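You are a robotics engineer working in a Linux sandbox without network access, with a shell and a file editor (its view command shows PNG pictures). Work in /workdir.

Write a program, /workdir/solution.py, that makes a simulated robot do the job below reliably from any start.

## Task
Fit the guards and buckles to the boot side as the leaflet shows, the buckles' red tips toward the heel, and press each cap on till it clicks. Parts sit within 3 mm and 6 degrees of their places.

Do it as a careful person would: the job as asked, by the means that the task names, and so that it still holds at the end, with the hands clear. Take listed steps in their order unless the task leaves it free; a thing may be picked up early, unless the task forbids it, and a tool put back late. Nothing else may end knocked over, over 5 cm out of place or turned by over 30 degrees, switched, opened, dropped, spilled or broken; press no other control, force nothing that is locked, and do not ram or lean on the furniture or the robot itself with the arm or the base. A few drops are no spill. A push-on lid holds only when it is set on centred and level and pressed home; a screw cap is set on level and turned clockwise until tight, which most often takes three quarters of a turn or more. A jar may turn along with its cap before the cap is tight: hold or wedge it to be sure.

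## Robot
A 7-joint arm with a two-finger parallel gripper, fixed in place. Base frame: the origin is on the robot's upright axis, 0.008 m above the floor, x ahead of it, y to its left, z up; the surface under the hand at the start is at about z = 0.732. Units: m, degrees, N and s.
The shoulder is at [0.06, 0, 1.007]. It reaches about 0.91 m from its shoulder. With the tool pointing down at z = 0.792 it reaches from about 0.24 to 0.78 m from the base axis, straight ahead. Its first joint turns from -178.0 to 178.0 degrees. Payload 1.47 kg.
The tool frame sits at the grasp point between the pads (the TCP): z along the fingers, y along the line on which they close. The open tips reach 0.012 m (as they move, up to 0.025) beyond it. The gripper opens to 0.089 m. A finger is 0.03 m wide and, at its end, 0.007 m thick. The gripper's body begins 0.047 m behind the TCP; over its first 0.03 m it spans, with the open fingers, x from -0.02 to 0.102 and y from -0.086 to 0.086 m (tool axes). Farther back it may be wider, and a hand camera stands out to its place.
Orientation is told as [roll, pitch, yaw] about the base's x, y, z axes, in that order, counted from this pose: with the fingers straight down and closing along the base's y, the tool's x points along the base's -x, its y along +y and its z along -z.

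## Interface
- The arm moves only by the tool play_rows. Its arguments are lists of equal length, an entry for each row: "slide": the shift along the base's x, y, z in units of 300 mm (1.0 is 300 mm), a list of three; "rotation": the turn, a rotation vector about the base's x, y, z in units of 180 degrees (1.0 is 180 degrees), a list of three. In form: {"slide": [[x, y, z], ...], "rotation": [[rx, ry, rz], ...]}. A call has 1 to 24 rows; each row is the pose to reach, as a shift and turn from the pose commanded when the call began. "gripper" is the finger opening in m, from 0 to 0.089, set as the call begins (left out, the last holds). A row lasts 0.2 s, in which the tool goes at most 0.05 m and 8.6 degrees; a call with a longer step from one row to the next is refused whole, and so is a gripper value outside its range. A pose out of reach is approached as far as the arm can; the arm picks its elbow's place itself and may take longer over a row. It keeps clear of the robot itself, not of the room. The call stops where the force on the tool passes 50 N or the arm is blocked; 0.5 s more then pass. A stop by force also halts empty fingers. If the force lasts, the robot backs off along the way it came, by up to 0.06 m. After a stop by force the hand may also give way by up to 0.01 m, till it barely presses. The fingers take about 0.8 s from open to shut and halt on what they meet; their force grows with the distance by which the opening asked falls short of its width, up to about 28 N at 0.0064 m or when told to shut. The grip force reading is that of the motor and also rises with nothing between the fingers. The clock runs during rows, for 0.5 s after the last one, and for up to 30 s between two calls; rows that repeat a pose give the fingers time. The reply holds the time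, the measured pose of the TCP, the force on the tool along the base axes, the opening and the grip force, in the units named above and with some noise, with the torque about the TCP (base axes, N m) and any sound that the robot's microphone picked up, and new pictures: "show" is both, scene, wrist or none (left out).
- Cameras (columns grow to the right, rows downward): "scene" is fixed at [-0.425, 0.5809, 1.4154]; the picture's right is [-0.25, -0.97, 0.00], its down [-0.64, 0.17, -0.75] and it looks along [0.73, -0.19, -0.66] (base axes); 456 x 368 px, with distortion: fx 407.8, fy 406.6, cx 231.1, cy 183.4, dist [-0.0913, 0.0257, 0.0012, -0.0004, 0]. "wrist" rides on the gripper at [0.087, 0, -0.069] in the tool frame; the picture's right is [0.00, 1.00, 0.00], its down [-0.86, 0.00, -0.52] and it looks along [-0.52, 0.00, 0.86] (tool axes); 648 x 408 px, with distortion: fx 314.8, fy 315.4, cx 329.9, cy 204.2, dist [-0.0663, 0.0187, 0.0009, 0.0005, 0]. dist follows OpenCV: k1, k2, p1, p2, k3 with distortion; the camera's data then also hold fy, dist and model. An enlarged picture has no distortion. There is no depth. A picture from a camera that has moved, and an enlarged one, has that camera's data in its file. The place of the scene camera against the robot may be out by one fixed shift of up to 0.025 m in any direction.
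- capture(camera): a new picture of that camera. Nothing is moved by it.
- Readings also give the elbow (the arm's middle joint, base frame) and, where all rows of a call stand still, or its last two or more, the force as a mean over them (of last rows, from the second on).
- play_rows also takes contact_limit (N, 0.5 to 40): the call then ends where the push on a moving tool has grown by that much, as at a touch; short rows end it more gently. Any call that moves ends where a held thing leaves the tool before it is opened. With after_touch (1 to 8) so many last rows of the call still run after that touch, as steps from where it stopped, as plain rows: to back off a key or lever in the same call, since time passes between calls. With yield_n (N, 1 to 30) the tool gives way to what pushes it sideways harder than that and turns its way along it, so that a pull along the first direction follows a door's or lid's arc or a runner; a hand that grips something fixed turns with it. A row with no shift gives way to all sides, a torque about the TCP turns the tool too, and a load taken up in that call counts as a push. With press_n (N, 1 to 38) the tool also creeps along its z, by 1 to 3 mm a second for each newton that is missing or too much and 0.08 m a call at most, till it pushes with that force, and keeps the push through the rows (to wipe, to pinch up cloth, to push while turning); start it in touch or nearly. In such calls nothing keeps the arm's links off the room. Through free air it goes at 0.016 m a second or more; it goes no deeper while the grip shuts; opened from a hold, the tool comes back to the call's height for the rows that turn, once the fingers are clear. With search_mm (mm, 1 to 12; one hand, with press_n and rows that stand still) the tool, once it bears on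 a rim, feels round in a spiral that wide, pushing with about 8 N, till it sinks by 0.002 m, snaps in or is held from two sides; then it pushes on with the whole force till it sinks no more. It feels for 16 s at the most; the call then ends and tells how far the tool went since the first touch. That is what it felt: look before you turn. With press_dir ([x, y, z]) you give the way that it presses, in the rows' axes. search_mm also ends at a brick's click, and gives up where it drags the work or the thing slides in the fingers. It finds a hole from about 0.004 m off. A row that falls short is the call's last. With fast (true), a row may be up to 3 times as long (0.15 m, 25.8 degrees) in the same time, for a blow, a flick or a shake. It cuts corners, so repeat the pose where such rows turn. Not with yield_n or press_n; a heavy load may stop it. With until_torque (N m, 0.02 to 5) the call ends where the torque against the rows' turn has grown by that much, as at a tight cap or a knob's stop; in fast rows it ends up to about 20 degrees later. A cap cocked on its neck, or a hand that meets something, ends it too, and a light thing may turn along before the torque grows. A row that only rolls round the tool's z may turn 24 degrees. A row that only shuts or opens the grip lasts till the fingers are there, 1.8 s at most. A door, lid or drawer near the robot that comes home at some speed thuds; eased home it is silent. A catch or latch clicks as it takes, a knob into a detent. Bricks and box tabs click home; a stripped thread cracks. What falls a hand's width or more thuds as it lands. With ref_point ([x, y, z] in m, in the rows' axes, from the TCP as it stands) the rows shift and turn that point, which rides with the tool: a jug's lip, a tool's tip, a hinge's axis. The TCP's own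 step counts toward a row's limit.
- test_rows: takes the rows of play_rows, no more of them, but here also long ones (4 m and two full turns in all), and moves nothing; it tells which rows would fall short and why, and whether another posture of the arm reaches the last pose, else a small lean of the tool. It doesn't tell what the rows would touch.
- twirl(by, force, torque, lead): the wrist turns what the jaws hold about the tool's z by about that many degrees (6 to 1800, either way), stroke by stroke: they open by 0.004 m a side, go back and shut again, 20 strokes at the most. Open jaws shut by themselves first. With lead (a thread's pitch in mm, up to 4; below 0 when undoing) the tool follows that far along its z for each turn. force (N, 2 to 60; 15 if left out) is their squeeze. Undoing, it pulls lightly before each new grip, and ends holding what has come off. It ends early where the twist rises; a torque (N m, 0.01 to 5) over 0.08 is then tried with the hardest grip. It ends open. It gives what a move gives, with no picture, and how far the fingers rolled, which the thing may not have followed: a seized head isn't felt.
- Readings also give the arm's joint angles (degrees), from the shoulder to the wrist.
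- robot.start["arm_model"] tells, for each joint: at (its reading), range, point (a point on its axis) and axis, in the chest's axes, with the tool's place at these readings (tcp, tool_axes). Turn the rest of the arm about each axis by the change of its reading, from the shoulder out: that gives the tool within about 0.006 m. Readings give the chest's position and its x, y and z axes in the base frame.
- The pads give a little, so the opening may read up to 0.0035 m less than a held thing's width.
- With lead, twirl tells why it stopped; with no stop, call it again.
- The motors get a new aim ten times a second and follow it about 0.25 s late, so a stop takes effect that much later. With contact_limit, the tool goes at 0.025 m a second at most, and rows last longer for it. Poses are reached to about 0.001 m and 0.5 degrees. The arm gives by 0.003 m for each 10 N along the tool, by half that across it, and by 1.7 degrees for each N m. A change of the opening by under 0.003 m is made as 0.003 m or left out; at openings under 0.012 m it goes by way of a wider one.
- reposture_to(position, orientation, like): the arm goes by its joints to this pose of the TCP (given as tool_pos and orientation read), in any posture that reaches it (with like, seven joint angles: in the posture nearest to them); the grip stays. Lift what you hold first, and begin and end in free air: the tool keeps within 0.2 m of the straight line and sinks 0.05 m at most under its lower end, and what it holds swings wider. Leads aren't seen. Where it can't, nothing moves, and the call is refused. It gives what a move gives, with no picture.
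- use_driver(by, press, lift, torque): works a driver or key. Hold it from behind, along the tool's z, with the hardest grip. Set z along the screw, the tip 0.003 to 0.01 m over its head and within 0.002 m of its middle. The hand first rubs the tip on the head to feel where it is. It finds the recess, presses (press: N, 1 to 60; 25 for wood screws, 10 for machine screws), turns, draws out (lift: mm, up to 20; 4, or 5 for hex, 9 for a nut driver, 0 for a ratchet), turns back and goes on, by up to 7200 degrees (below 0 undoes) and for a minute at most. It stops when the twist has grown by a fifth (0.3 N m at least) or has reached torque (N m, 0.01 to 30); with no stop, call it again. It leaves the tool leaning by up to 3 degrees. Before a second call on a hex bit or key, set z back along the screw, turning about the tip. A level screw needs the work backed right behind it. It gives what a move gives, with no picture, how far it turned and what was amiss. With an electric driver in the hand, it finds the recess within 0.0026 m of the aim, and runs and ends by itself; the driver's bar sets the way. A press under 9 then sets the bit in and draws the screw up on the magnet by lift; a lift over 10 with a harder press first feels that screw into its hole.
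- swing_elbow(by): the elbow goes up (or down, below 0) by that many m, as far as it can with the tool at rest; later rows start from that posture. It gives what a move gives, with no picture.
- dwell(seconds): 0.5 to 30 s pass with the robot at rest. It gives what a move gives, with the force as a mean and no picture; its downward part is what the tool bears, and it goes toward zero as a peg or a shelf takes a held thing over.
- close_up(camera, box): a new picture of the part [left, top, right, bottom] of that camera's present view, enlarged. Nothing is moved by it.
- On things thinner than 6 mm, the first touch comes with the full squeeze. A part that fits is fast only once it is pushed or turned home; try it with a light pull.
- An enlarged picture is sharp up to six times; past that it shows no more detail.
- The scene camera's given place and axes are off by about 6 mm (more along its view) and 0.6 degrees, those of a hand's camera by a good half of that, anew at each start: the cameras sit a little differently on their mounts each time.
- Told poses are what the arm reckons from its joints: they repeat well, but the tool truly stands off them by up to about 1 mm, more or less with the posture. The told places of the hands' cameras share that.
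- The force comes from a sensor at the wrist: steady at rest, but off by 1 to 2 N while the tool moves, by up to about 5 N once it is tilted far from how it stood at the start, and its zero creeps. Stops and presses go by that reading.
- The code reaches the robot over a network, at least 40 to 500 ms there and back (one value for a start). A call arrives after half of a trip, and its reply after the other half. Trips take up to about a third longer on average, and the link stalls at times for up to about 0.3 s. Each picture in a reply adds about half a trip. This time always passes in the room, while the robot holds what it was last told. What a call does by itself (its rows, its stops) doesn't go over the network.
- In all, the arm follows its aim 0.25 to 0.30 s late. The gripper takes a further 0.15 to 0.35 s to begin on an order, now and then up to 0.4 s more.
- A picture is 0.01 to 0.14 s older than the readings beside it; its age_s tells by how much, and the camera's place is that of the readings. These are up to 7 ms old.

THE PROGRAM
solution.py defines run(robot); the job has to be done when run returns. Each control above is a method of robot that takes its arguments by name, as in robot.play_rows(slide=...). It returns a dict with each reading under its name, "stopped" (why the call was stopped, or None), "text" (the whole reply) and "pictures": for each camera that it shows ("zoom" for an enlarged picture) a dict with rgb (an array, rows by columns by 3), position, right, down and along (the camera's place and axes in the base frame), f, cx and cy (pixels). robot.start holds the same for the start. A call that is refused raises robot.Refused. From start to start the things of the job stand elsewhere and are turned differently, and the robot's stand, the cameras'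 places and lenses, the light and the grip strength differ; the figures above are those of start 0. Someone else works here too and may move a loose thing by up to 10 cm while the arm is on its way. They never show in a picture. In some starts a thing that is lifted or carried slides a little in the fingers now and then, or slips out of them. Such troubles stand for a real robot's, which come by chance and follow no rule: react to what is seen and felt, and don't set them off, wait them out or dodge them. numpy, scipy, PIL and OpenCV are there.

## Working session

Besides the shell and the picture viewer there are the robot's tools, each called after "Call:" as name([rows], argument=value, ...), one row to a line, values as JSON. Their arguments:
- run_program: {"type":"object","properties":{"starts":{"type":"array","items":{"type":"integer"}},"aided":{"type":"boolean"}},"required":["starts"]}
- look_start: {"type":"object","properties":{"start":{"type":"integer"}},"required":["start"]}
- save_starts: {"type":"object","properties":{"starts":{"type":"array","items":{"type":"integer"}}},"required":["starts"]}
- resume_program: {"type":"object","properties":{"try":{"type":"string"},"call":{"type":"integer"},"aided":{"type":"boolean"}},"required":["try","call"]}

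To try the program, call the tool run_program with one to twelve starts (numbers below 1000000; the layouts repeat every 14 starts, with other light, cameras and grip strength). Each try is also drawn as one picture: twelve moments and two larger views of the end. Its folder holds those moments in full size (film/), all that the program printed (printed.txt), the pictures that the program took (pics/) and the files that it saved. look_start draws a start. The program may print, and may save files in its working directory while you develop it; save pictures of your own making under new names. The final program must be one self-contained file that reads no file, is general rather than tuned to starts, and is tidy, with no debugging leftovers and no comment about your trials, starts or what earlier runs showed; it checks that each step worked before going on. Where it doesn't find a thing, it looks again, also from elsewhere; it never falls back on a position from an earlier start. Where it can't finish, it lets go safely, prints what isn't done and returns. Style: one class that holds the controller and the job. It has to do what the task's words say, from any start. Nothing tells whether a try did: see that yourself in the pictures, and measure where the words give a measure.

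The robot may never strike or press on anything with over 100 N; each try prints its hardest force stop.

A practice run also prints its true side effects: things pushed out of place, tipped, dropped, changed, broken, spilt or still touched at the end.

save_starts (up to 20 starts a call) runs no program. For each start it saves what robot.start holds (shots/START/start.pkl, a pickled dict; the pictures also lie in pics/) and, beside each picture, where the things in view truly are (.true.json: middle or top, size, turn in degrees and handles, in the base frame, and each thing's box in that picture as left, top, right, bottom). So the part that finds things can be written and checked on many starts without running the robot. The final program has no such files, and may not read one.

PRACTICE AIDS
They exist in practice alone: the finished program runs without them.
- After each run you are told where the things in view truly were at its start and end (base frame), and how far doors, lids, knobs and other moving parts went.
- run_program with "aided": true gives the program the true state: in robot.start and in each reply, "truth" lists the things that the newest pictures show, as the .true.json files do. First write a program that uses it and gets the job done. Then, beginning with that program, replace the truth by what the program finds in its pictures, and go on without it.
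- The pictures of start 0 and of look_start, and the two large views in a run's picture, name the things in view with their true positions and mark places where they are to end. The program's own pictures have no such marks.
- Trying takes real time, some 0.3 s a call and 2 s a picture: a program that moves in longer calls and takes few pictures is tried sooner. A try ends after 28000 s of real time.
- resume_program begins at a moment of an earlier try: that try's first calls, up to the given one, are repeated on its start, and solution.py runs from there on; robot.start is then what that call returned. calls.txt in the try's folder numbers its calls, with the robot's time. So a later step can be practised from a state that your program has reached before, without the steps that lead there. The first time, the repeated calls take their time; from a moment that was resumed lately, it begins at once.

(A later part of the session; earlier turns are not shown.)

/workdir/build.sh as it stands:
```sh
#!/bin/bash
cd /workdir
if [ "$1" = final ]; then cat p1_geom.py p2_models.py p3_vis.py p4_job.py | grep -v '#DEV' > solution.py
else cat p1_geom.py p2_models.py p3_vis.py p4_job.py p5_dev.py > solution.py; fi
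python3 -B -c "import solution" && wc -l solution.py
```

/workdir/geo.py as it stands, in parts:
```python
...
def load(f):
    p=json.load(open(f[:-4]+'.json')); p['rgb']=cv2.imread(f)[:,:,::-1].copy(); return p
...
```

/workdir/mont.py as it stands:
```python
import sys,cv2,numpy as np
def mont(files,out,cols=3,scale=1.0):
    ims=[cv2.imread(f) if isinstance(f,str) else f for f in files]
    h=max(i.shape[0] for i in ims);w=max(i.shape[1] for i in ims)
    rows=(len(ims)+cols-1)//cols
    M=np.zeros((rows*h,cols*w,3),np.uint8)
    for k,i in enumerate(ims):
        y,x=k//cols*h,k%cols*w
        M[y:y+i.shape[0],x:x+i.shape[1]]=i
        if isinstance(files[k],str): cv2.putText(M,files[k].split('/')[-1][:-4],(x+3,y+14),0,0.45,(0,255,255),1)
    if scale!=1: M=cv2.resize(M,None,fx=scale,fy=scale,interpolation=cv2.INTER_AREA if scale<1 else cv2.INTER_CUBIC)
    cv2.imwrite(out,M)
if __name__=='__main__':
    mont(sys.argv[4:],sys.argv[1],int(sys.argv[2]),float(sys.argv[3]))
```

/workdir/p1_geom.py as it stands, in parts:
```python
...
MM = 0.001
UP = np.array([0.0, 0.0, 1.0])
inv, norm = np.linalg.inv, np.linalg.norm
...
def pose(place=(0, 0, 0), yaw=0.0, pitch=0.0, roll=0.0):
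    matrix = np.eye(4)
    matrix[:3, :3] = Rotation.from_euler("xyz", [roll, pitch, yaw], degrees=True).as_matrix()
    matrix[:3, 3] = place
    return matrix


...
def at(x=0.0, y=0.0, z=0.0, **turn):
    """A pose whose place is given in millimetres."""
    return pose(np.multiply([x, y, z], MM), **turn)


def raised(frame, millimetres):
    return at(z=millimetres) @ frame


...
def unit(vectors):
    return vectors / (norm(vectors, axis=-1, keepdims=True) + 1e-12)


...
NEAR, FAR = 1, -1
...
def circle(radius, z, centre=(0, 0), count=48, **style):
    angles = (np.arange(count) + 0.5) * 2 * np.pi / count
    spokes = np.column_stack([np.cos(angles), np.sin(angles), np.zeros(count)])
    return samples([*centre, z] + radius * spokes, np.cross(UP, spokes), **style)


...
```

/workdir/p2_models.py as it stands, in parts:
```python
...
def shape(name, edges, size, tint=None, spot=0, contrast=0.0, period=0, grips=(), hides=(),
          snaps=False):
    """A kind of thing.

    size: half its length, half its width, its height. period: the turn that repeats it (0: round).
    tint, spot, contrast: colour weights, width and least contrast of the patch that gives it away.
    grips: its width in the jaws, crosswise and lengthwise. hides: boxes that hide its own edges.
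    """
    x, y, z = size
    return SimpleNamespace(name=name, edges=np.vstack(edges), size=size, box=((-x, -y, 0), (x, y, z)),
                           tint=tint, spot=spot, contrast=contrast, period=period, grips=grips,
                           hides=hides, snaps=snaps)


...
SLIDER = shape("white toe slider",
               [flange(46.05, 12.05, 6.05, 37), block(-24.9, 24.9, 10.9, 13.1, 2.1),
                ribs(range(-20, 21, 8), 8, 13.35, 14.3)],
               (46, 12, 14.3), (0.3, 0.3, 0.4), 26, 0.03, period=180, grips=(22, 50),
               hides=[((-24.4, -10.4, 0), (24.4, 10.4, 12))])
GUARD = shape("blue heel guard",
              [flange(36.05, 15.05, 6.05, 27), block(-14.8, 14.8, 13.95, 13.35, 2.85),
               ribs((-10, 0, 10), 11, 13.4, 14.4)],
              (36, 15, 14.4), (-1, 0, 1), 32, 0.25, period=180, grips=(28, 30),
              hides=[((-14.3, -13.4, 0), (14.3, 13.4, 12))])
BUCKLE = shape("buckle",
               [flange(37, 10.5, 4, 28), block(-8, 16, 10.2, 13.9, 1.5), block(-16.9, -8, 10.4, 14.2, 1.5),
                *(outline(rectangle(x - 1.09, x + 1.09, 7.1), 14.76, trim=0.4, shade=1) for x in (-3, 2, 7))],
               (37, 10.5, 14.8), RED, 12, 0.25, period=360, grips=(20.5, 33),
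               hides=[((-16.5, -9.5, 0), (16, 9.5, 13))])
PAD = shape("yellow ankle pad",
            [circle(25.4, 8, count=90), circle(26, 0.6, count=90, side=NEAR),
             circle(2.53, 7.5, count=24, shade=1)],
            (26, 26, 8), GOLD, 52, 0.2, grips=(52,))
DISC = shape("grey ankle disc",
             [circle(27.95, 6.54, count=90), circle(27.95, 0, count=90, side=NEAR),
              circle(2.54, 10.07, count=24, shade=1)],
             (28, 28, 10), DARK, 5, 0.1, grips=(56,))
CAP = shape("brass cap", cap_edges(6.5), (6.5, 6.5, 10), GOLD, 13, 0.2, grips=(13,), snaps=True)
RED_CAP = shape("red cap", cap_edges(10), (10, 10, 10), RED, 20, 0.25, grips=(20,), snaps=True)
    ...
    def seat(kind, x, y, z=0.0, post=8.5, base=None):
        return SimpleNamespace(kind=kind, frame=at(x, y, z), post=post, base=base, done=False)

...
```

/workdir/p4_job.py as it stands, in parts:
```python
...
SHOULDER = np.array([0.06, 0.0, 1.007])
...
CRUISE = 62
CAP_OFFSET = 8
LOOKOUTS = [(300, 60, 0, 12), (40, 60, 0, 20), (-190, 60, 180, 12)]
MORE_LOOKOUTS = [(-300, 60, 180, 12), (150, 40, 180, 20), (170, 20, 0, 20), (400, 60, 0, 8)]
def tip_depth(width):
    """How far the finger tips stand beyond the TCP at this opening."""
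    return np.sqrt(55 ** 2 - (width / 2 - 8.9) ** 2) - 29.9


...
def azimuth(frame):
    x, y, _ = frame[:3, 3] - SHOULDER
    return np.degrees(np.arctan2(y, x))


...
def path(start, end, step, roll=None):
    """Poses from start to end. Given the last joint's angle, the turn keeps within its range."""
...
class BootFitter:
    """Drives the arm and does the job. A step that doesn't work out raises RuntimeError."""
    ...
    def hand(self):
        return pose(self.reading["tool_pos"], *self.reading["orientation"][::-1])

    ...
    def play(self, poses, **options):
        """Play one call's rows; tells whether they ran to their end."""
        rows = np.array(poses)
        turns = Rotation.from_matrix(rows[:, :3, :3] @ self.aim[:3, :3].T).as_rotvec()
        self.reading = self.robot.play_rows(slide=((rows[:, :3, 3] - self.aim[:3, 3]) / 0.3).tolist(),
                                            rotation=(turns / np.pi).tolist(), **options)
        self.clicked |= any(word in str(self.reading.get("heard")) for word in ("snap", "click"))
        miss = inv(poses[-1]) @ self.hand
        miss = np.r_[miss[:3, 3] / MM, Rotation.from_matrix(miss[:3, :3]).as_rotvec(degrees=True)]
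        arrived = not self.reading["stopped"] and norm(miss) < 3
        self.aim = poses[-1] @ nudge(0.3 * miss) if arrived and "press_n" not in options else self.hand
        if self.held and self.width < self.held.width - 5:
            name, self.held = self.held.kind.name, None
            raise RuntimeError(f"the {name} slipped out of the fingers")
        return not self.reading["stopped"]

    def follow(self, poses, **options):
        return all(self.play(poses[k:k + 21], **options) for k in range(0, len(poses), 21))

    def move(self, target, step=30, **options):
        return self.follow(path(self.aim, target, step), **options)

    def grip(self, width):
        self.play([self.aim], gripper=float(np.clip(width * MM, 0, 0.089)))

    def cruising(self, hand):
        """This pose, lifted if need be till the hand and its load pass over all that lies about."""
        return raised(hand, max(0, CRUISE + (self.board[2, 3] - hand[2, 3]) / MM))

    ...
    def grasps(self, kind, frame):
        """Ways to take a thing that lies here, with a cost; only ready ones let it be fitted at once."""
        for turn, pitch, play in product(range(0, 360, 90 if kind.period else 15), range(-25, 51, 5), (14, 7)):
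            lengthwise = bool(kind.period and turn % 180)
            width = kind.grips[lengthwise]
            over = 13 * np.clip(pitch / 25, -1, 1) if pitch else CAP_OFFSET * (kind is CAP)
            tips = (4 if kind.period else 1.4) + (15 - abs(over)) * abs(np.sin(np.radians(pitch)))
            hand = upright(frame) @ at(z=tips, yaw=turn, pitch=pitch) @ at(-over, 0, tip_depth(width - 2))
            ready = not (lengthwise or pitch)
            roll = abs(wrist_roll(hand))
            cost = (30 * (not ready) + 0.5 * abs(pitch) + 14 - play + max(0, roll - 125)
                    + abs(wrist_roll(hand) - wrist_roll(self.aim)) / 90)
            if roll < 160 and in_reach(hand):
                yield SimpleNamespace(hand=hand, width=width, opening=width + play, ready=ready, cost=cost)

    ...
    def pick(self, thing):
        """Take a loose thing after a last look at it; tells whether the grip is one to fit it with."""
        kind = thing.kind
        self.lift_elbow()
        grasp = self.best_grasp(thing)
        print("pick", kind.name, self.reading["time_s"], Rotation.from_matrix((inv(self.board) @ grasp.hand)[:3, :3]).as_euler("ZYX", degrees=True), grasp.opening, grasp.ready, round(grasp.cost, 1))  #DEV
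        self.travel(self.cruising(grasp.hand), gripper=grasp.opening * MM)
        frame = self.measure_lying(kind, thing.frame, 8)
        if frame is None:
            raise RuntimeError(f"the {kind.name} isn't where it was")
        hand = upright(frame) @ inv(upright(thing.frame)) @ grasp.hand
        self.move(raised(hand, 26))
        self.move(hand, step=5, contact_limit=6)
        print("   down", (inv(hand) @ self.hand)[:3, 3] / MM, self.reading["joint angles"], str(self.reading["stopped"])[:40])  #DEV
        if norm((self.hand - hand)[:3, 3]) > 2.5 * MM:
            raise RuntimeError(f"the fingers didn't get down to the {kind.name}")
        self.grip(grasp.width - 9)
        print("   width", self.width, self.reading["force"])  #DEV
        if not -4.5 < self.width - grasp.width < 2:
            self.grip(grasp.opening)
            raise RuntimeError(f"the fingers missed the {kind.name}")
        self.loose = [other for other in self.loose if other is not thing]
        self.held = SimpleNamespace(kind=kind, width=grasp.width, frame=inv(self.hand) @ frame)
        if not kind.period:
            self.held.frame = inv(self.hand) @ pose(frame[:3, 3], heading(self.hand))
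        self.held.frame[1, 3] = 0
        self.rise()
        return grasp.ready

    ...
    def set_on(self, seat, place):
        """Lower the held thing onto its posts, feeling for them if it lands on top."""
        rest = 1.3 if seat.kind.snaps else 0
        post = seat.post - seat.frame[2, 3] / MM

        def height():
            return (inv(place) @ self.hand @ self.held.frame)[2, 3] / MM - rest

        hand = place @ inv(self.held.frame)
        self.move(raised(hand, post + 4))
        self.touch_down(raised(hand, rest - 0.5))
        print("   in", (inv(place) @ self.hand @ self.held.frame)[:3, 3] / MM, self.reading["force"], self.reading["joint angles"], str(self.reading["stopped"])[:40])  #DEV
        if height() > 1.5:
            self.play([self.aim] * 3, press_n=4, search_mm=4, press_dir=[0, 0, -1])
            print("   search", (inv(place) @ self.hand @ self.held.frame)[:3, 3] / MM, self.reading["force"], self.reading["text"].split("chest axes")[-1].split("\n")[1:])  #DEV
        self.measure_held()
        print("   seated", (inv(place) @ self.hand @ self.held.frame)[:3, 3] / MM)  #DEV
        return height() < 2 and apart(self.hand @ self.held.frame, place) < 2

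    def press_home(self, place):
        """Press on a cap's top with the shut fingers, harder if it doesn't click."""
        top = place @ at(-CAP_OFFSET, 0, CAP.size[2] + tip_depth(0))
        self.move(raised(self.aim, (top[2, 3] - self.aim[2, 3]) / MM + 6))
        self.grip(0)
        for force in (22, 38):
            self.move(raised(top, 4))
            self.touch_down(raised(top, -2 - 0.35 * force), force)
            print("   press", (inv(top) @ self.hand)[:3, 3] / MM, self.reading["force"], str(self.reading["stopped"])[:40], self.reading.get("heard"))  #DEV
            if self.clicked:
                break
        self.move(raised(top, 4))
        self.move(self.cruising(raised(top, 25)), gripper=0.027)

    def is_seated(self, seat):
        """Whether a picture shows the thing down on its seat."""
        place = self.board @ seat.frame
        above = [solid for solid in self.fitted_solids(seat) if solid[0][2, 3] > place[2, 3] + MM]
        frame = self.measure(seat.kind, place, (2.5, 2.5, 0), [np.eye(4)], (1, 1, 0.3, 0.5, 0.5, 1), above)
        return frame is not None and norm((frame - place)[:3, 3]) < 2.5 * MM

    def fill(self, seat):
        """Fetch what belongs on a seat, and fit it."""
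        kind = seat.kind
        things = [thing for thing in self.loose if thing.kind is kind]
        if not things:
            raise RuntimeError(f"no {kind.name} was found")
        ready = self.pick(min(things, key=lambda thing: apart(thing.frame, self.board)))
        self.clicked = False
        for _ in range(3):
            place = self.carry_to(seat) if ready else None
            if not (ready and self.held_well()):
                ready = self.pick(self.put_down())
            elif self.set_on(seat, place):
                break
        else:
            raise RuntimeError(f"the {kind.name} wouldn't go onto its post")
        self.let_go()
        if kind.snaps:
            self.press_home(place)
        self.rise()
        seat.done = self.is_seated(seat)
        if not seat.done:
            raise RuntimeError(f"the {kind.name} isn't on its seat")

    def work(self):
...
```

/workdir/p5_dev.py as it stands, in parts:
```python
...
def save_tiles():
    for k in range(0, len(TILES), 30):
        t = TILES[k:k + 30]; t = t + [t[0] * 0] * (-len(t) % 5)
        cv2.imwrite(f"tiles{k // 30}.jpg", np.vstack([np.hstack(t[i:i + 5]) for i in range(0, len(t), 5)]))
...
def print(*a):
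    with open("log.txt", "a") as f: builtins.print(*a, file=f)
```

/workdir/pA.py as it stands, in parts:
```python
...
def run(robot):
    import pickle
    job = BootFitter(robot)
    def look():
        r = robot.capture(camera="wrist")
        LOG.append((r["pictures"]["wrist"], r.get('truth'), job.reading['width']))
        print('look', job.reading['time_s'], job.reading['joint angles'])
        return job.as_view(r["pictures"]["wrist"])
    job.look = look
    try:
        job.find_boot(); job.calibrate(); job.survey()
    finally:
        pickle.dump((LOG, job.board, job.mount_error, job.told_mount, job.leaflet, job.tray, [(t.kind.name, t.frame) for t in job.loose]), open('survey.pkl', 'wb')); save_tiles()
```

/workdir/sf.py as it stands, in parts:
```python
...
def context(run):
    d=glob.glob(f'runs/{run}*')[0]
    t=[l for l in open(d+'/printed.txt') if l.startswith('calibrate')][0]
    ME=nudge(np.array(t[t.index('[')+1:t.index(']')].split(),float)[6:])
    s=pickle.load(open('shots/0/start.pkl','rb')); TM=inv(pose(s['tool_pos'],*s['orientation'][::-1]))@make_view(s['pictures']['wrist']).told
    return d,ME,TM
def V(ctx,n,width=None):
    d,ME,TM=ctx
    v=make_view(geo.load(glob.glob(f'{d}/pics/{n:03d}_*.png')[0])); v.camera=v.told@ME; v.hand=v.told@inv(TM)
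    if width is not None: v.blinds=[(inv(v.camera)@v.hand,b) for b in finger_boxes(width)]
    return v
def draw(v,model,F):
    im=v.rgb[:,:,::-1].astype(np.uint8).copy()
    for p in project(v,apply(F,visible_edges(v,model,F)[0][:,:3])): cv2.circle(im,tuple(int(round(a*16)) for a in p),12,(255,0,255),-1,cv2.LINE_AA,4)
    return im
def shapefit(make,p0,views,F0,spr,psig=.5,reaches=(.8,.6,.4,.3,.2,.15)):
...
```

```bash
cd /workdir && awk '$2>354 && $2<372' runs/015_start3/calls.txt; awk '$2>384 && $2<400' runs/015_start3/calls.txt; awk '$2>683 && $2<697' runs/015_start3/calls.txt;  awk '$2>558 && $2<572' runs/015_start7/calls.txt; grep calibrate runs/015_start*/log.txt; grep "boot boot" runs/015_start7/log.txt
```

```text
236 355.2 s play_rows
237 355.6 s close_up
238 359.4 s play_rows
239 359.6 s close_up
240 360.6 s play_rows
241 362.5 s play_rows
242 363.8 s play_rows
243 365.4 s play_rows
244 371.2 s play_rows
259 384.6 s play_rows
260 384.8 s capture
261 385.1 s close_up
262 385.5 s close_up
263 389.0 s play_rows
264 389.1 s close_up
265 390.1 s play_rows
266 392.0 s play_rows
267 393.5 s play_rows
268 395.3 s play_rows
453 684.0 s play_rows
454 684.1 s close_up
455 687.8 s play_rows
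456 687.9 s close_up
457 689.1 s play_rows
458 691.0 s play_rows
459 692.5 s play_rows
460 694.0 s play_rows
461 695.6 s play_rows
394 558.3 s play_rows
395 559.1 s play_rows
396 559.3 s close_up
397 562.4 s play_rows
398 562.5 s close_up
399 563.6 s play_rows
400 565.5 s play_rows
401 566.9 s play_rows
402 568.4 s play_rows
403 569.8 s play_rows
runs/015_start3/log.txt:calibrate [-0.12 -1.6  -2.89  0.02  0.02  0.25 -1.04  0.41  3.65  0.02  0.15 -0.23] 0.9972222222222222
runs/015_start7/log.txt:calibrate [ 4.41 -0.17  2.45  0.01 -0.07 -0.06  1.66  0.7  -1.01 -0.12  0.3   0.17] 0.9944211994421199
  [0] boot boot side: at [ 408.4 -121.3  760. ] -0.0 d [0. 0. 0.] [0. 0. 0.] share 0.00 score 0.00 n 2
  [1] boot boot side: at [-337.5   94.3  760. ] -0.0 d [ 0. -0.  0.] [0. 0. 0.] share 0.00 score 0.00 n 49
  [2] boot boot side: at [ 56.1 170.4 694.2] -41.8 d [ -50.6 -104.5  -65.8] [ -0.3  -0.1 -41.8] share 0.32 score 0.42 n 181
  [3] boot boot side: at [395.7 353.3 760.6] -46.2 d [ -91.2 -104.3    0.6] [ -0.    0.2 -46.2] share 1.00 score 0.91 n 190
```

```bash
cd /workdir && python3 - <<'E'
import re
s=open('p4_job.py').read()
old=s[s.index('    def press_home'):s.index('    def is_seated')]
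new='''    def press_home(self, kind, place):
        """Press on a cap's top with the shut fingers, harder and harder till it clicks.

        The arm gives outward as it is pushed up, so the stroke leans inward to keep the push straight.
        """
        top = place @ at(-kind.offset, 0, kind.size[2] + tip_depth(0))
        stroke = (0.35 * unit((SHOULDER - top[:3, 3]) * [1, 1, 0]) - UP) * MM
        self.move(raised(self.aim, (top[2, 3] - self.aim[2, 3]) / MM + 6))
        self.grip(0)
        for force, depth in ((22, 10), (36, 16), (40, 22), (40, 26)):
            self.move(raised(top, 4))
            self.follow(path(self.aim, top, 1) + path(top, pose(depth * stroke) @ top, 1.6), contact_limit=force)
            print("   press", (inv(top) @ self.hand)[:3, 3] / MM, self.reading["force"], round(azimuth(top)), str(self.reading["stopped"])[:17], self.reading.get("heard"))  #DEV
            if self.clicked:
                break
        self.move(raised(top, 4))
        self.move(self.cruising(raised(top, 25)), gripper=0.027)

'''
s=s.replace(old,new)
s=s.replace("self.press_home(place)","self.press_home(kind, place)\n            print('   clicked', self.clicked)  #DEV")
s=s.replace("CAP_OFFSET * (kind is CAP)","kind.offset").replace("CAP_OFFSET = 8\n","")
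s=s.replace("if not -4.5 < self.width - grasp.width < 2:","if not -4.5 - kind.give < self.width - grasp.width < 2:")
s=s.replace("self.width < self.held.width - 5:","self.width < self.held.width - self.held.kind.give - 5:")
s=s.replace("        return not self.reading[\"stopped\"]\n\n    def follow","        return not self.reading[\"stopped\"]\n\n    def follow")
s=s.replace("        if self.held and self.width","        if self.reading['stopped'] and 'the force on the tool' not in self.reading['stopped'] and 'sank' not in self.reading['stopped']: print('   STOP', self.reading['time_s'], self.reading['stopped'], self.width, self.reading.get('heard'), (inv(self.board) @ self.hand)[:3, 3] / MM)  #DEV\n        if self.held and self.width")
s=s.replace("if height() > 1.5:","if height() > 1.2:")
s=s.replace('''self.reading["text"].split("chest axes")[-1].split("\\n")[1:])''','''str(self.reading["stopped"])[18:50])''')
open('p4_job.py','w').write(s)
s=open('p2_models.py').read()
s=s.replace("          snaps=False):","          snaps=False, offset=0, give=0):").replace("hides=hides, snaps=snaps)","hides=hides, snaps=snaps, offset=offset, give=give)")
s=s.replace("hides: boxes that hide its own edges.\n","hides: boxes that hide its own edges.\n    offset: how far from the fingers' middle it is held. give: how far it squashes in them.\n")
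s=s.replace("grips=(13,), snaps=True)","grips=(13,), snaps=True, offset=8)").replace("grips=(52,))","grips=(52,), give=7)")
open('p2_models.py','w').write(s)
s=open('p5_dev.py').read()
s+='''
import pickle
class Counter:
    def __init__(s, robot): s._r, s.n = robot, 0
    def __getattr__(s, k):
        f = getattr(s._r, k)
        if k in ("start", "Refused"): return f
        def g(*a, **kw):
            s.n += 1
            return f(*a, **kw)
        return g
KINDS = {k.name: k for k in (SLIDER, GUARD, BUCKLE, PAD, DISC, CAP, RED_CAP)}
STATES = {}
_fill = BootFitter.fill
def fill(self, seat):
    STATES[self.robot.n] = dict(board=self.board, leaflet=self.leaflet, tray=self.tray, told_mount=self.told_mount, mount_error=self.mount_error, aim=self.aim,
        done=[bool(s.done) for s in self.seats], things=[(t.kind.name, t.frame) for t in self.loose])
    print("== call", self.robot.n, "seat", [s is seat for s in self.seats].index(True), seat.kind.name, self.reading["time_s"])
    return _fill(self, seat)
BootFitter.fill = fill
def restore(robot, state):
    robot = Counter(robot)
    robot.start = {**robot.start, **robot.capture(camera="wrist")}
    job = BootFitter(robot)
    for s, d in zip(job.seats, state.pop("done")): s.done = d
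    job.loose = [SimpleNamespace(kind=KINDS[n], frame=f) for n, f in state.pop("things")]
    job.__dict__.update(state)
    return job
def finish(job):
    save_tiles()
    pickle.dump(STATES, open("states.pkl", "wb"))
    print("DONE", "".join("x" if s.done else "-" for s in job.seats))
def run(robot):
    job = BootFitter(Counter(robot))
    try:
        job.work()
    finally:
        finish(job)
'''
open('p5_dev.py','w').write(s)
E
./build.sh
```

```text
1014 solution.py
```

Call:
run_program(starts=[7,3,0,5])

```text
start 7: the program crashed; ended at 584 s after 412 calls; force stops 0; side effects: none; picture: runs/016_start7/film.png
truly, at the start (base frame, m): blue heel guard middle [0.123, 0.552, 0.751], turned 168.0 degrees; white toe slider middle [0.18, 0.442, 0.751], turned 117.0 degrees; lever buckle middle [0.289, 0.612, 0.752], turned -98.0 degrees; lever buckle middle [0.205, 0.688, 0.752], turned -59.0 degrees; lever buckle middle [0.318, 0.497, 0.752], turned -83.0 degrees; yellow ankle pad middle [0.689, 0.284, 0.748], turned -35.0 degrees; grey ankle disc middle [0.874, 0.239, 0.749], turned -79.0 degrees; brass rivet cap middle [0.569, 0.067, 0.754], turned -63.0 degrees; brass rivet cap middle [0.588, 0.029, 0.754], turned -63.0 degrees; brass rivet cap middle [0.607, -0.01, 0.754], turned -63.0 degrees; brass rivet cap middle [0.646, 0.009, 0.754], turned -63.0 degrees; red ankle cap middle [0.665, 0.067, 0.754], turned -63.0 degrees
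truly, at the end (base frame, m): blue heel guard middle [0.328, 0.332, 0.769], turned 134.0 degrees; white toe slider middle [0.443, 0.21, 0.769], turned 134.0 degrees; lever buckle middle [0.479, 0.436, 0.77], turned -46.0 degrees; lever buckle middle [0.444, 0.402, 0.77], turned -46.0 degrees; lever buckle middle [0.514, 0.468, 0.77], turned -47.0 degrees; yellow ankle pad middle [0.561, 0.311, 0.763], turned -35.0 degrees; grey ankle disc middle [0.874, 0.239, 0.749], turned -79.0 degrees; brass rivet cap middle [0.417, 0.236, 0.771], turned 41.0 degrees; brass rivet cap middle [0.347, 0.312, 0.771], turned -166.0 degrees; brass rivet cap middle [0.46, 0.455, 0.771], turned 71.0 degrees; brass rivet cap middle [0.425, 0.422, 0.771], turned 31.0 degrees; brass rivet cap middle [0.468, 0.183, 0.771], turned 131.0 degrees; brass rivet cap middle [0.494, 0.489, 0.771], turned -33.0 degrees; brass rivet cap middle [0.498, 0.415, 0.771], turned 147.0 degrees; brass rivet cap middle [0.464, 0.382, 0.771], turned 161.0 degrees; brass rivet cap middle [0.533, 0.448, 0.771], turned 12.0 degrees
Traceback (most recent call last):
  File "solution.py", line 931, in work
    self.fill(seat)
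    ~~~~~~~~~^^^^^^
  File "solution.py", line 995, in fill
    return _fill(self, seat)
  File "solution.py", line 907, in fill
    place = self.carry_to(seat) if ready else None
            ~~~~~~~~~~~~~^^^^^^
  File "solution.py", line 851, in carry_to
    self.measure_held()
    ~~~~~~~~~~~~~~~~~^^
  File "solution.py", line 652, in measure_held
    raise RuntimeError(f"the {self.held.kind.name} isn't seen in the fingers")
RuntimeError: the yellow ankle pad isn't seen in the fingers

During handling of the above exception, another exception occurred:

Traceback (most recent call last):
  File "solution.py", line 1012, in run
    job.work()
    ~~~~~~~~^^
  File "solution.py", line 936, in work
    self.put_down()
    ~~~~~~~~~~~~~^^
  File "solution.py", line 825, in put_down
    self.measure_held()
    ~~~~~~~~~~~~~~~~~^^
  File "solution.py", line 652, in measure_held
    raise RuntimeError(f"the {self.held.kind.name} isn't seen in the fingers")
RuntimeError: the yellow ankle pad isn't seen in the fingers

start 3: the program ran to its end; ended at 737 s after 490 calls; force stops 0; side effects: none; picture: runs/016_start3/film.png
truly, at the start (base frame, m): blue heel guard middle [0.473, 0.35, 0.752], turned 176.0 degrees; white toe slider middle [0.563, 0.525, 0.752], turned -48.0 degrees; lever buckle middle [0.343, 0.215, 0.753], turned 94.0 degrees; lever buckle middle [0.318, 0.412, 0.753], turned 130.0 degrees; lever buckle middle [0.438, 0.49, 0.753], turned -66.0 degrees; yellow ankle pad middle [0.725, -0.193, 0.749], turned 17.0 degrees; grey ankle disc middle [0.851, -0.26, 0.75], turned 3.0 degrees; brass rivet cap middle [0.553, -0.197, 0.754], turned -84.0 degrees; brass rivet cap middle [0.557, -0.239, 0.754], turned -84.0 degrees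; brass rivet cap middle [0.561, -0.282, 0.754], turned -84.0 degrees; brass rivet cap middle [0.565, -0.325, 0.754], turned -84.0 degrees; brass rivet cap middle [0.596, -0.192, 0.754], turned -84.0 degrees; brass rivet cap middle [0.6, -0.235, 0.754], turned -84.0 degrees; brass rivet cap middle [0.604, -0.278, 0.754], turned -84.0 degrees; brass rivet cap middle [0.608, -0.321, 0.754], turned -84.0 degrees; brass rivet cap middle [0.638, -0.188, 0.754], turned -84.0 degrees
truly, at the end (base frame, m): blue heel guard middle [0.424, 0.143, 0.77], turned 104.0 degrees; white toe slider middle [0.464, -0.019, 0.77], turned -76.0 degrees; lever buckle middle [0.653, 0.173, 0.771], turned -75.0 degrees; lever buckle middle [0.606, 0.161, 0.771], turned -75.0 degrees; lever buckle middle [0.559, 0.149, 0.771], turned -76.0 degrees; yellow ankle pad middle [0.619, 0.002, 0.764], turned 48.0 degrees; grey ankle disc middle [0.851, -0.26, 0.75], turned 3.0 degrees; brass rivet cap middle [0.455, 0.017, 0.772], turned 36.0 degrees; brass rivet cap middle [0.43, 0.117, 0.772], turned 171.0 degrees; brass rivet cap middle [0.599, 0.188, 0.772], turned 35.0 degrees; brass rivet cap middle [0.552, 0.176, 0.772], turned -25.0 degrees; brass rivet cap middle [0.473, -0.054, 0.772], turned 110.0 degrees; brass rivet cap middle [0.645, 0.2, 0.772], turned -53.0 degrees; brass rivet cap middle [0.613, 0.134, 0.772], turned 111.0 degrees; brass rivet cap middle [0.566, 0.122, 0.772], turned 140.0 degrees; brass rivet cap middle [0.416, 0.17, 0.772], turned 155.0 degrees

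start 0: the program ran to its end; ended at 833 s after 493 calls; force stops 0; side effects: none; picture: runs/016_start0/film.png
truly, at the start (base frame, m): blue heel guard middle [0.04, 0.52, 0.739], turned -53.0 degrees; white toe slider middle [0.246, 0.7, 0.739], turned 112.0 degrees; lever buckle middle [0.118, 0.567, 0.739], turned -120.0 degrees; lever buckle middle [0.042, 0.699, 0.739], turned -154.0 degrees; lever buckle middle [0.186, 0.644, 0.739], turned -31.0 degrees; yellow ankle pad middle [0.664, 0.393, 0.736], turned -121.0 degrees; grey ankle disc middle [0.547, 0.366, 0.737], turned -57.0 degrees; brass rivet cap middle [0.455, 0.215, 0.741], turned -58.0 degrees; brass rivet cap middle [0.478, 0.179, 0.741], turned -58.0 degrees; brass rivet cap middle [0.501, 0.142, 0.741], turned -58.0 degrees; brass rivet cap middle [0.524, 0.106, 0.741], turned -58.0 degrees; brass rivet cap middle [0.491, 0.238, 0.741], turned -58.0 degrees; brass rivet cap middle [0.514, 0.202, 0.741], turned -58.0 degrees; brass rivet cap middle [0.537, 0.165, 0.741], turned -58.0 degrees; brass rivet cap middle [0.56, 0.129, 0.741], turned -58.0 degrees; brass rivet cap middle [0.527, 0.261, 0.741], turned -58.0 degrees
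truly, at the end (base frame, m): blue heel guard middle [0.168, 0.42, 0.757], turned -40.0 degrees; white toe slider middle [0.294, 0.311, 0.757], turned 140.0 degrees; lever buckle middle [0.339, 0.575, 0.757], turned -40.0 degrees; lever buckle middle [0.277, 0.502, 0.757], turned -40.0 degrees; lever buckle middle [0.308, 0.538, 0.757], turned -41.0 degrees; yellow ankle pad middle [0.271, 0.442, 0.754], turned -142.0 degrees; grey ankle disc middle [0.547, 0.366, 0.737], turned -57.0 degrees; brass rivet cap middle [0.266, 0.334, 0.759], turned 45.0 degrees; brass rivet cap middle [0.188, 0.402, 0.759], turned -159.0 degrees; brass rivet cap middle [0.286, 0.557, 0.759], turned 78.0 degrees; brass rivet cap middle [0.255, 0.52, 0.759], turned -13.0 degrees; brass rivet cap middle [0.322, 0.287, 0.759], turned 137.0 degrees; brass rivet cap middle [0.317, 0.593, 0.759], turned 168.0 degrees; brass rivet cap middle [0.328, 0.52, 0.759], turned 152.0 degrees; brass rivet cap middle [0.297, 0.484, 0.759], turned 29.0 degrees; brass rivet cap middle [0.147, 0.437, 0.759], turned -159.0 degrees

start 5: the program crashed; ended at 720 s after 376 calls; force stops 0; side effects: none; picture: runs/016_start5/film.png
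truly, at the start (base frame, m): blue heel guard middle [0.553, 0.26, 0.746], turned -115.0 degrees; white toe slider middle [0.65, 0.386, 0.746], turned 87.0 degrees; lever buckle middle [0.599, 0.175, 0.746], turned 86.0 degrees; lever buckle middle [0.497, 0.187, 0.746], turned -33.0 degrees; lever buckle middle [0.359, 0.214, 0.746], turned -104.0 degrees; yellow ankle pad middle [0.637, -0.304, 0.743], turned 61.0 degrees; grey ankle disc middle [0.5, -0.369, 0.744], turned -21.0 degrees; brass rivet cap middle [0.335, -0.275, 0.748], turned -123.0 degrees; brass rivet cap middle [0.312, -0.311, 0.748], turned -123.0 degrees; brass rivet cap middle [0.289, -0.347, 0.748], turned -123.0 degrees; brass rivet cap middle [0.266, -0.383, 0.748], turned -123.0 degrees; brass rivet cap middle [0.371, -0.298, 0.748], turned -123.0 degrees; brass rivet cap middle [0.348, -0.334, 0.748], turned -123.0 degrees; brass rivet cap middle [0.325, -0.37, 0.748], turned -123.0 degrees; brass rivet cap middle [0.302, -0.407, 0.748], turned -123.0 degrees; brass rivet cap middle [0.408, -0.321, 0.748], turned -123.0 degrees
truly, at the end (base frame, m): blue heel guard middle [0.382, 0.084, 0.764], turned -104.0 degrees; white toe slider middle [0.342, -0.078, 0.764], turned 77.0 degrees; lever buckle middle [0.504, 0.025, 0.764], turned -103.0 degrees; lever buckle middle [0.598, 0.004, 0.764], turned -103.0 degrees; lever buckle middle [0.551, 0.014, 0.764], turned -103.0 degrees; yellow ankle pad middle [0.495, -0.121, 0.758], turned 85.0 degrees; grey ankle disc middle [0.5, -0.369, 0.744], turned -21.0 degrees; brass rivet cap middle [0.351, -0.042, 0.766], turned -19.0 degrees; brass rivet cap middle [0.375, 0.058, 0.766], turned 146.0 degrees; brass rivet cap middle [0.334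, -0.114, 0.766], turned 73.0 degrees; brass rivet cap middle [0.545, -0.013, 0.766], turned 147.0 degrees; brass rivet cap middle [0.498, -0.002, 0.766], turned 102.0 degrees; brass rivet cap middle [0.591, -0.024, 0.766], turned 72.0 degrees; red ankle cap middle [0.361, -0.394, 0.748], turned -123.0 degrees; green rivet tray middle [0.337, -0.352, 0.743], turned -123.0 degrees; leaflet middle [0.81, 0.008, 0.872], turned -107.0 degrees
Traceback (most recent call last):
  File "solution.py", line 931, in work
    self.fill(seat)
    ~~~~~~~~~^^^^^^
  File "solution.py", line 995, in fill
    return _fill(self, seat)
  File "solution.py", line 910, in fill
    elif self.set_on(seat, place):
         ~~~~~~~~~~~^^^^^^^^^^^^^
  File "solution.py", line 869, in set_on
    self.measure_held()
    ~~~~~~~~~~~~~~~~~^^
  File "solution.py", line 652, in measure_held
    raise RuntimeError(f"the {self.held.kind.name} isn't seen in the fingers")
RuntimeError: the yellow ankle pad isn't seen in the fingers

During handling of the above exception, another exception occurred:

Traceback (most recent call last):
  File "solution.py", line 1012, in run
    job.work()
    ~~~~~~~~^^
  File "solution.py", line 936, in work
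    self.put_down()
    ~~~~~~~~~~~~~^^
  File "solution.py", line 825, in put_down
    self.measure_held()
    ~~~~~~~~~~~~~~~~~^^
  File "solution.py", line 652, in measure_held
    raise RuntimeError(f"the {self.held.kind.name} isn't seen in the fingers")
RuntimeError: the yellow ankle pad isn't seen in the fingers
```

```bash
cd /workdir && for s in 7 0 5; do echo "#### $s"; sed -n '/seat 15/,$p' runs/016_start$s/log.txt | grep -v "sight\|red cap\|grey ankle\|board boot" | cut -c1-150 | head -24; done; grep -h "STOP\|looking again\|clicked False" runs/016_start*/log.txt | cut -c1-220; grep -h "press" runs/016_start[35]/log.txt | cut -c1-100 | head -24
```

```text
#### 7
== call 346 seat 15 yellow ankle pad 485.9
pick yellow ankle pad 485.9 [179.98  -0.06   0.01] 66 True 0.2
  [98] measure yellow ankle pad: at [249.2 164.1 -17.1] -0.0 d [ 0.  -0.6  0.8] [ 0.2  0.9 -0. ] share 0.00 score 0.63 n 150
   down [ 0.07 -0.09 -0.15] [14.6, 59.8, 17.4, 60.2, -16.8, 62.1, 77.8] None
   width 43.49999999999999 [-0.2, -0.2, 1.1]
  [99] measure yellow ankle pad: at [-9.8 -1.1 26.3] -179.9 d [  9.4   0.8 -10.5] [ 1.2 -8.3  0.1] share 0.00 score 0.30 n 149
  [101] measure yellow ankle pad: at [137.   90.8  21.7] -179.8 d [ 3.5 -0.8 -3.6] [-0.8 -0.6  0. ] share 0.00 score 0.37 n 150
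pick yellow ankle pad 508.1 [180.    -0.06   0.01] 66 True 0.7
  [102] measure yellow ankle pad: at [148.7  90.6  -2.7] 180.0 d [-8.7 -0.6  0.3] [-0.3  0.6 -0. ] share 0.00 score 0.12 n 150
the yellow ankle pad isn't where it was; looking again
  [105] measure yellow ankle pad: at [151.9  90.7  -1.9] -0.0 d [0.6 0.4 1. ] [ 0.3 -1.3 -0. ] share 0.00 score 0.84 n 152
survey 520.0 3 []
== call 371 seat 15 yellow ankle pad 520.0
pick yellow ankle pad 520.0 [-0.01  0.06 -0.01] 66 True 0.1
  [106] measure yellow ankle pad: at [150.3  90.3  -1.8] 0.0 d [-1.6 -0.4  0.2] [0.4 0.5 0. ] share 0.00 score 0.59 n 150
   down [-0.45  0.36  0.18] [-5.1, 46.3, 44.7, 95.9, -38.9, 54.2, -79.3] None
   width 44.4 [0.1, 0.7, 3.4]
  [107] measure yellow ankle pad: at [11.  -0.7 25.1] -0.1 d [ 10.8   0.1 -10.7] [ 1.3 -7.4 -0. ] share 0.00 score 0.28 n 150
  [109] measure yellow ankle pad: at [138.3  90.   21.8] -179.8 d [ 2.  -0.3 -2.9] [-1.5 -1.2  0. ] share 0.00 score 0.42 n 150
pick yellow ankle pad 545.7 [180.    -0.06   0.01] 66 True 0.7
  [110] measure yellow ankle pad: at [147.9  90.   -2.8] 180.0 d [-7.9  0.   0.2] [-0.  1. -0.] share 0.00 score 0.11 n 150
the yellow ankle pad isn't where it was; looking again
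  [113] measure yellow ankle pad: at [151.3  90.2  -2. ] -0.0 d [0.5 0.4 1. ] [ 0.3 -1.3 -0. ] share 0.00 score 0.78 n 152
survey 557.5 3 []
#### 0
== call 387 seat 15 yellow ankle pad 670.8
pick yellow ankle pad 670.8 [134.97  -5.01   0.01] 66 False 32.7
  [104] measure yellow ankle pad: at [361.4 236.1 -16.1] -0.0 d [ 1.2 -1.3  1.6] [-0.2  0.6  0. ] share 0.00 score 0.71 n 151
   down [-0.74  1.21 -3.18] [36.1, 67.9, -10.2, 46.6, 15.5, 64.5, 111.2] None
the fingers didn't get down to the yellow ankle pad; looking again
  [105] measure yellow ankle pad: at [360.5 237.3 -17.7] -0.0 d [0.4 0.5 0.3] [ 0.5 -0.2 -0. ] share 0.00 score 0.82 n 155
survey 688.8 3 []
== call 398 seat 15 yellow ankle pad 688.8
pick yellow ankle pad 688.8 [14.98 -4.99  0.01] 66 False 32.6
  [108] measure yellow ankle pad: at [360.2 237.3 -17.9] -0.0 d [-0.3 -0.  -0.2] [-0.4  0.   0. ] share 0.00 score 0.84 n 151
   down [0.68 0.18 0.46] [27.0, 68.7, 17.3, 46.2, -22.6, 65.1, -111.9] None
   width 44.5 [-1.3, -0.8, 2.8]
  [109] measure yellow ankle pad: at [151.3  89.3  24.3] 0.2 d [ 11.6  -0.  -10.1] [ 1.2 -8.   0.1] share 0.00 score 0.31 n 151
pick yellow ankle pad 713.9 [0.   0.02 0.  ] 66 True 0.6
  [110] measure yellow ankle pad: at [129.7  89.9  -2.8] 0.0 d [-10.3  -0.1   0.2] [ 0.  -0.4  0. ] share 0.00 score 0.84 n 139
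   down [-0.26 -0.68 -0.28] [32.6, 31.9, 21.2, 110.5, -17.2, 40.8, -76.0] None
   width 43.2 [-1.4, -1.3, 3.3]
   STOP 722.2 stopped in row 3: the held thing left the tool; the commanded pose is now the measured one 44.8 None [129.63  89.65  52.53]
  [111] measure yellow ankle pad: at [ 9.1 -0.  27. ] 0.2 d [ 9.6  0.5 -9.9] [ 1.8 -8.4  0.1] share 0.00 score 0.31 n 150
  [113] measure yellow ankle pad: at [141.4  89.6  23.6] 0.1 d [ 0.9 -0.8 -1.8] [-1.  -1.3 -0. ] share 0.00 score 0.41 n 149
pick yellow ankle pad 736.7 [0.   0.02 0.  ] 66 True 0.6
  [114] measure yellow ankle pad: at [132.1  90.9  -2.8] 0.0 d [-7.9  0.9  0.2] [ 0.1 -0.4  0. ] share 0.00 score 0.86 n 150
   down [-0.41  0.04  0.08] [31.2, 32.3, 22.3, 110.2, -17.9, 40.9, -75.7] None
   width 40.0 [-1.4, -1.0, 2.6]
#### 5
== call 356 seat 15 yellow ankle pad 669.8
pick yellow ankle pad 669.8 [149.98  -0.04   0.01] 66 True 0.0
  [100] measure yellow ankle pad: at [283.6 273.9 -17.3] -0.0 d [-0.8  0.8  0.6] [0.3 0.8 0. ] share 0.00 score 0.69 n 150
   down [ 0.31 -0.09  0.05] [-19.0, 50.5, -12.4, 77.1, 12.0, 53.8, 98.9] None
   width 44.8 [-0.4, 0.7, 2.6]
  [101] measure yellow ankle pad: at [-7.8 -1.  28.5] 179.7 d [ 7.3  0.5 -8.3] [ 1.1 -5.2 -0. ] share 0.00 score 0.31 n 146
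   in [ 0.18 -0.39 15.32] [0.0, 0.2, -0.2] [6.7, 0.3, 0.0, 146.8, -9.4, 34.1, 117.7] stopped in row 14: the force on the tool
   search [-3.24 -1.42  1.82] [0.0, 0.2, 0.3] it sank and bears again, or is h
  [103] measure yellow ankle pad: at [4.5 1.5 6.6] -179.5 d [-1.9  0.2  4.6] [  1.2 -18.5   0.5] share 0.00 score 0.22 n 134
the yellow ankle pad isn't seen in the fingers; looking again
  [104] measure yellow ankle pad: at [142.7  90.3  33. ] -179.9 d [-2.  -0.2  5.5] [ -2.  -25.1  -0.1] share 0.00 score 0.22 n 120
DONE xxxxxxxxxxxxxxx---
   STOP 612.6 stopped in row 19: the held thing left the tool; the commanded pose is now the measured one 3.8 None [32.02 69.76 62.26]
the brass cap slipped out of the fingers; looking again
the fingers didn't get down to the yellow ankle pad; looking again
   STOP 722.2 stopped in row 3: the held thing left the tool; the commanded pose is now the measured one 44.8 None [129.63  89.65  52.53]
the fingers missed the yellow ankle pad; looking again
   STOP 814.9 stopped in row 5: the held thing left the tool; the commanded pose is now the measured one 41.9 None [92.65 61.68 61.24]
the yellow ankle pad isn't seen in the fingers; looking again
   STOP 333.1 stopped in row 9: the held thing left the tool; the commanded pose is now the measured one 11.2 None [-205.74  -19.23   61.55]
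the buckle slipped out of the fingers; looking again
the yellow ankle pad isn't where it was; looking again
the yellow ankle pad isn't where it was; looking again
the yellow ankle pad isn't where it was; looking again
the yellow ankle pad isn't seen in the fingers; looking again
the yellow ankle pad isn't where it was; looking again
the yellow ankle pad isn't where it was; looking again
the yellow ankle pad isn't seen in the fingers; looking again
   press [-0.51  0.05 -0.94] [-4.0, 0.9, 18.5] 4 None snap
   press [-0.35  0.3   0.05] [-2.7, -0.5, 18.4] -8 None None
   press [-0.3   0.5  -1.05] [-4.4, -1.6, 37.8] -8 None snap
   press [-0.46  0.18 -0.27] [-3.6, 0.2, 19.6] 27 None None
   press [-0.44 -0.54 -1.27] [-5.5, -0.4, 40.6] 27 None snap
   press [-0.26 -0.37 -0.19] [-3.8, -0.8, 19.2] 17 None None
   press [-0.16  0.01 -1.29] [-5.4, -3.1, 40.0] 17 None snap
   press [0.18 0.21 0.08] [-0.9, -0.1, 12.7] 20 None None
   press [ 0.44 -0.38 -1.22] [1.4, 0.6, 24.8] 20 None snap
   press [-0.3  -0.38 -0.98] [1.1, 0.3, 10.4] 13 None snap
   press [-0.43 -0.05  0.02] [-1.0, 1.1, 14.0] 20 None None
   press [-0.48 -0.25 -1.17] [-3.1, 0.9, 29.3] 20 None snap
   press [-0.59 -0.2  -0.21] [-2.3, -0.6, 14.3] 13 None None
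   press [-0.77  0.27 -1.21] [-3.7, -2.0, 29.1] 13 None snap
   press [-0.08 -0.02 -0.46] [-3.1, -0.6, 15.7] 21 None None
   press [-0.32 -0.17 -1.26] [-3.0, -0.1, 30.3] 21 None snap
   press [-0.17 -0.24 -0.21] [-0.4, 0.0, 14.5] 13 None None
   press [-0.06  0.15 -1.41] [-2.2, -1.7, 29.6] 13 None snap
   press [-0.58  0.99 -0.37] [0.2, 0.0, 0.3] -7 stopped in row 11 snap
   press [-0.24 -0.43  0.68] [-0.3, 0.2, 2.7] -24 stopped in row 12 None
   press [ 0.33 -0.2  -0.42] [-0.8, 0.4, 2.2] -24 stopped in row 15 snap
   press [-0.34 -0.18 -0.41] [-2.3, -0.3, 19.3] 20 None snap
   press [ 0.04 -0.56 -0.62] [-0.9, -0.3, 1.0] 9 stopped in row 12 snap
   press [0.24 0.43 0.51] [-2.7, -0.6, 16.6] 4 None None
```

```bash
cd /workdir && ls runs/016_start5/pics/*.png | tail -6; ls runs/016_start7/pics/*.png | tail -3; python3 mont.py m.png 2 0.75 $(ls runs/016_start5/pics/*.png | tail -5 | head -4)
```

```text
runs/016_start5/pics/403_zoom.png
runs/016_start5/pics/405_zoom.png
runs/016_start5/pics/412_zoom.png
runs/016_start5/pics/413_wrist.png
runs/016_start5/pics/417_zoom.png
runs/016_start5/pics/420_zoom.png
runs/016_start7/pics/443_zoom.png
runs/016_start7/pics/449_zoom.png
runs/016_start7/pics/452_zoom.png
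```

View /workdir/m.png

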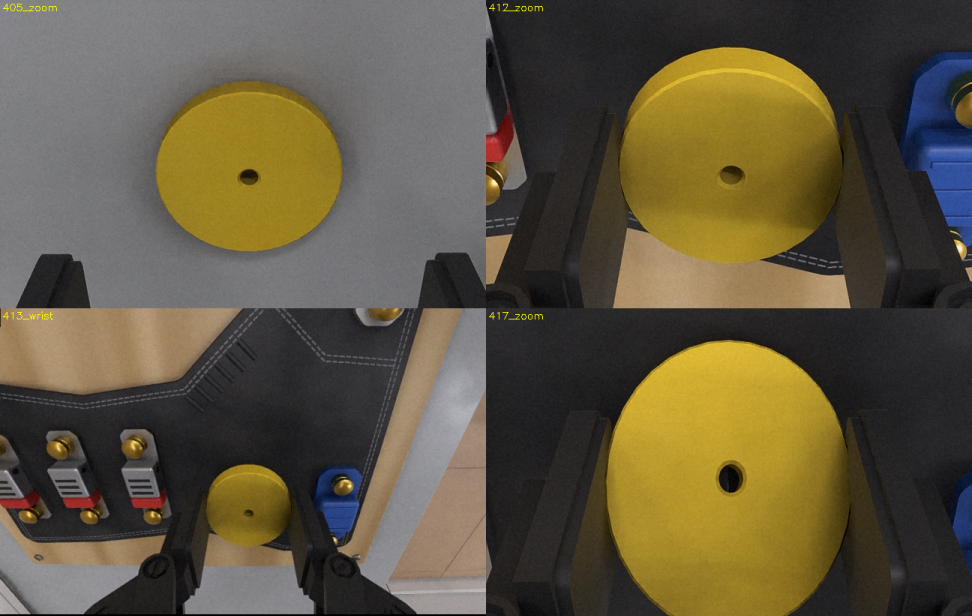

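```bash
cd /workdir && cat sf.py; cat runs/016_start5/pics/412_zoom.json | head -c 600
```

```text
exec(open('solution.py').read())
import geo,glob,re,pickle
from mont import mont
from scipy.optimize import least_squares
NS=SimpleNamespace
def context(run):
    d=glob.glob(f'runs/{run}*')[0]
    t=[l for l in open(d+'/printed.txt') if l.startswith('calibrate')][0]
    ME=nudge(np.array(t[t.index('[')+1:t.index(']')].split(),float)[6:])
    s=pickle.load(open('shots/0/start.pkl','rb')); TM=inv(pose(s['tool_pos'],*s['orientation'][::-1]))@make_view(s['pictures']['wrist']).told
    return d,ME,TM
def V(ctx,n,width=None):
    d,ME,TM=ctx
    v=make_view(geo.load(glob.glob(f'{d}/pics/{n:03d}_*.png')[0])); v.camera=v.told@ME; v.hand=v.told@inv(TM)
    if width is not None: v.blinds=[(inv(v.camera)@v.hand,b) for b in finger_boxes(width)]
    return v
def draw(v,model,F):
    im=v.rgb[:,:,::-1].astype(np.uint8).copy()
    for p in project(v,apply(F,visible_edges(v,model,F)[0][:,:3])): cv2.circle(im,tuple(int(round(a*16)) for a in p),12,(255,0,255),-1,cv2.LINE_AA,4)
    return im
def shapefit(make,p0,views,F0,spr,psig=.5,reaches=(.8,.6,.4,.3,.2,.15)):
    p0=np.array(p0,float); p=p0.copy(); Fs=list(F0); E=np.zeros((len(views),6)); spr=np.array(spr)
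    for reach in reaches:
        m0=make(p); M=[match_edges(v,m0,F,reach) for v,F in zip(views,Fs)]; D=[]
        for v,F,m in zip(views,Fs,M):
            d=[]
            for k in range(len(p)):
                for h in (1e-6,-1e-6):
                    q=p.copy(); q[k]+=h; e=visible_edges(v,make(q),F)[0][:,:3]
                    if e.shape==m.points.shape: break
                d.append((e-m.points)/h if e.shape==m.points.shape else 0*m.points)
            D.append(np.array(d))
        def res(z):
            dp=z[:len(p)]; E=z[len(p):].reshape(-1,6)
            r=np.concatenate([((project(m.view,apply(F@nudge(e*spr),m.points+np.tensordot(dp,d,1)))-m.found)*m.normals).sum(1)/(0.2*m.span) for m,F,e,d in zip(M,F0,E,D)])
            w=np.concatenate([m.weight for m in M])
            return np.r_[np.sign(r)*np.sqrt(np.log1p(r*r)*w),E.ravel(),(p+dp-p0)/psig]
        o=least_squares(res,np.r_[0*p,E.ravel()],max_nfev=15); p=p+o.x[:len(p)]; E=o.x[len(p):].reshape(-1,6)
        Fs=[F@nudge(e*spr) for F,e in zip(F0,E)]
    print('shape',p)
    return p,Fs
{"position": [0.4158, -0.0492, 0.8885], "right": [-0.9722, 0.2341, 0.0008], "down": [0.2009, 0.8324, 0.5164], "along": [0.1202, 0.5023, -0.8563], "f": 822.8, "cx": 322.5, "cy": 52.5, "age_s": 0.025}
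```

```bash
cd /workdir && python3 - <<'E'
s=open('sf.py').read()
a=s.index("    t=[l for l"); b=s.index("    return d,ME,TM")
s=s[:a]+"    S=list(pickle.load(open(d+'/states.pkl','rb')).values())[-1]; ME,TM=S['mount_error'],S['told_mount']; globals()['ST']=S\n"+s[b:]
s=s.replace("import geo,","from builtins import print\nimport geo,")
open('sf.py','w').write(s)
E
cat > t.py <<'E'
exec(open('sf.py').read())
ctx=context('016_start5')
v=V(ctx,412,44.8)
def make(p):
    sx,sy,h,r,hr,hz=p
    m=shape("pad",[circle(r,h,count=90),circle(26,0.6,count=90,side=NEAR),circle(hr,hz,count=24,shade=1)],(26,26,8))
    m.edges[:,0]*=sx/26; m.edges[:,1]*=sy/26; m.edges[:,4]*=.86
    return m
F0=inv(v.camera)@v.hand@at(0,0,-tip_depth(50)-1.4)
p,Fs=shapefit(make,[26,22.4,8,25.4,2.53,7.5],[v],[F0],(1,1,.3,2,2,.01),psig=1,reaches=(2,1.5,1,.6,.4,.3))
print((inv(v.hand)@v.camera@Fs[0])[:3,3]/MM, -tip_depth(50)-1.4)
a=draw(v,make(p),Fs[0])
cv2.imwrite('m.png',a)
E
python3 t.py
```

```text
shape [25.82 22.34  8.04 25.48  2.56  7.28]
[ -1.48   0.14 -24.22] -24.09077865938096
```

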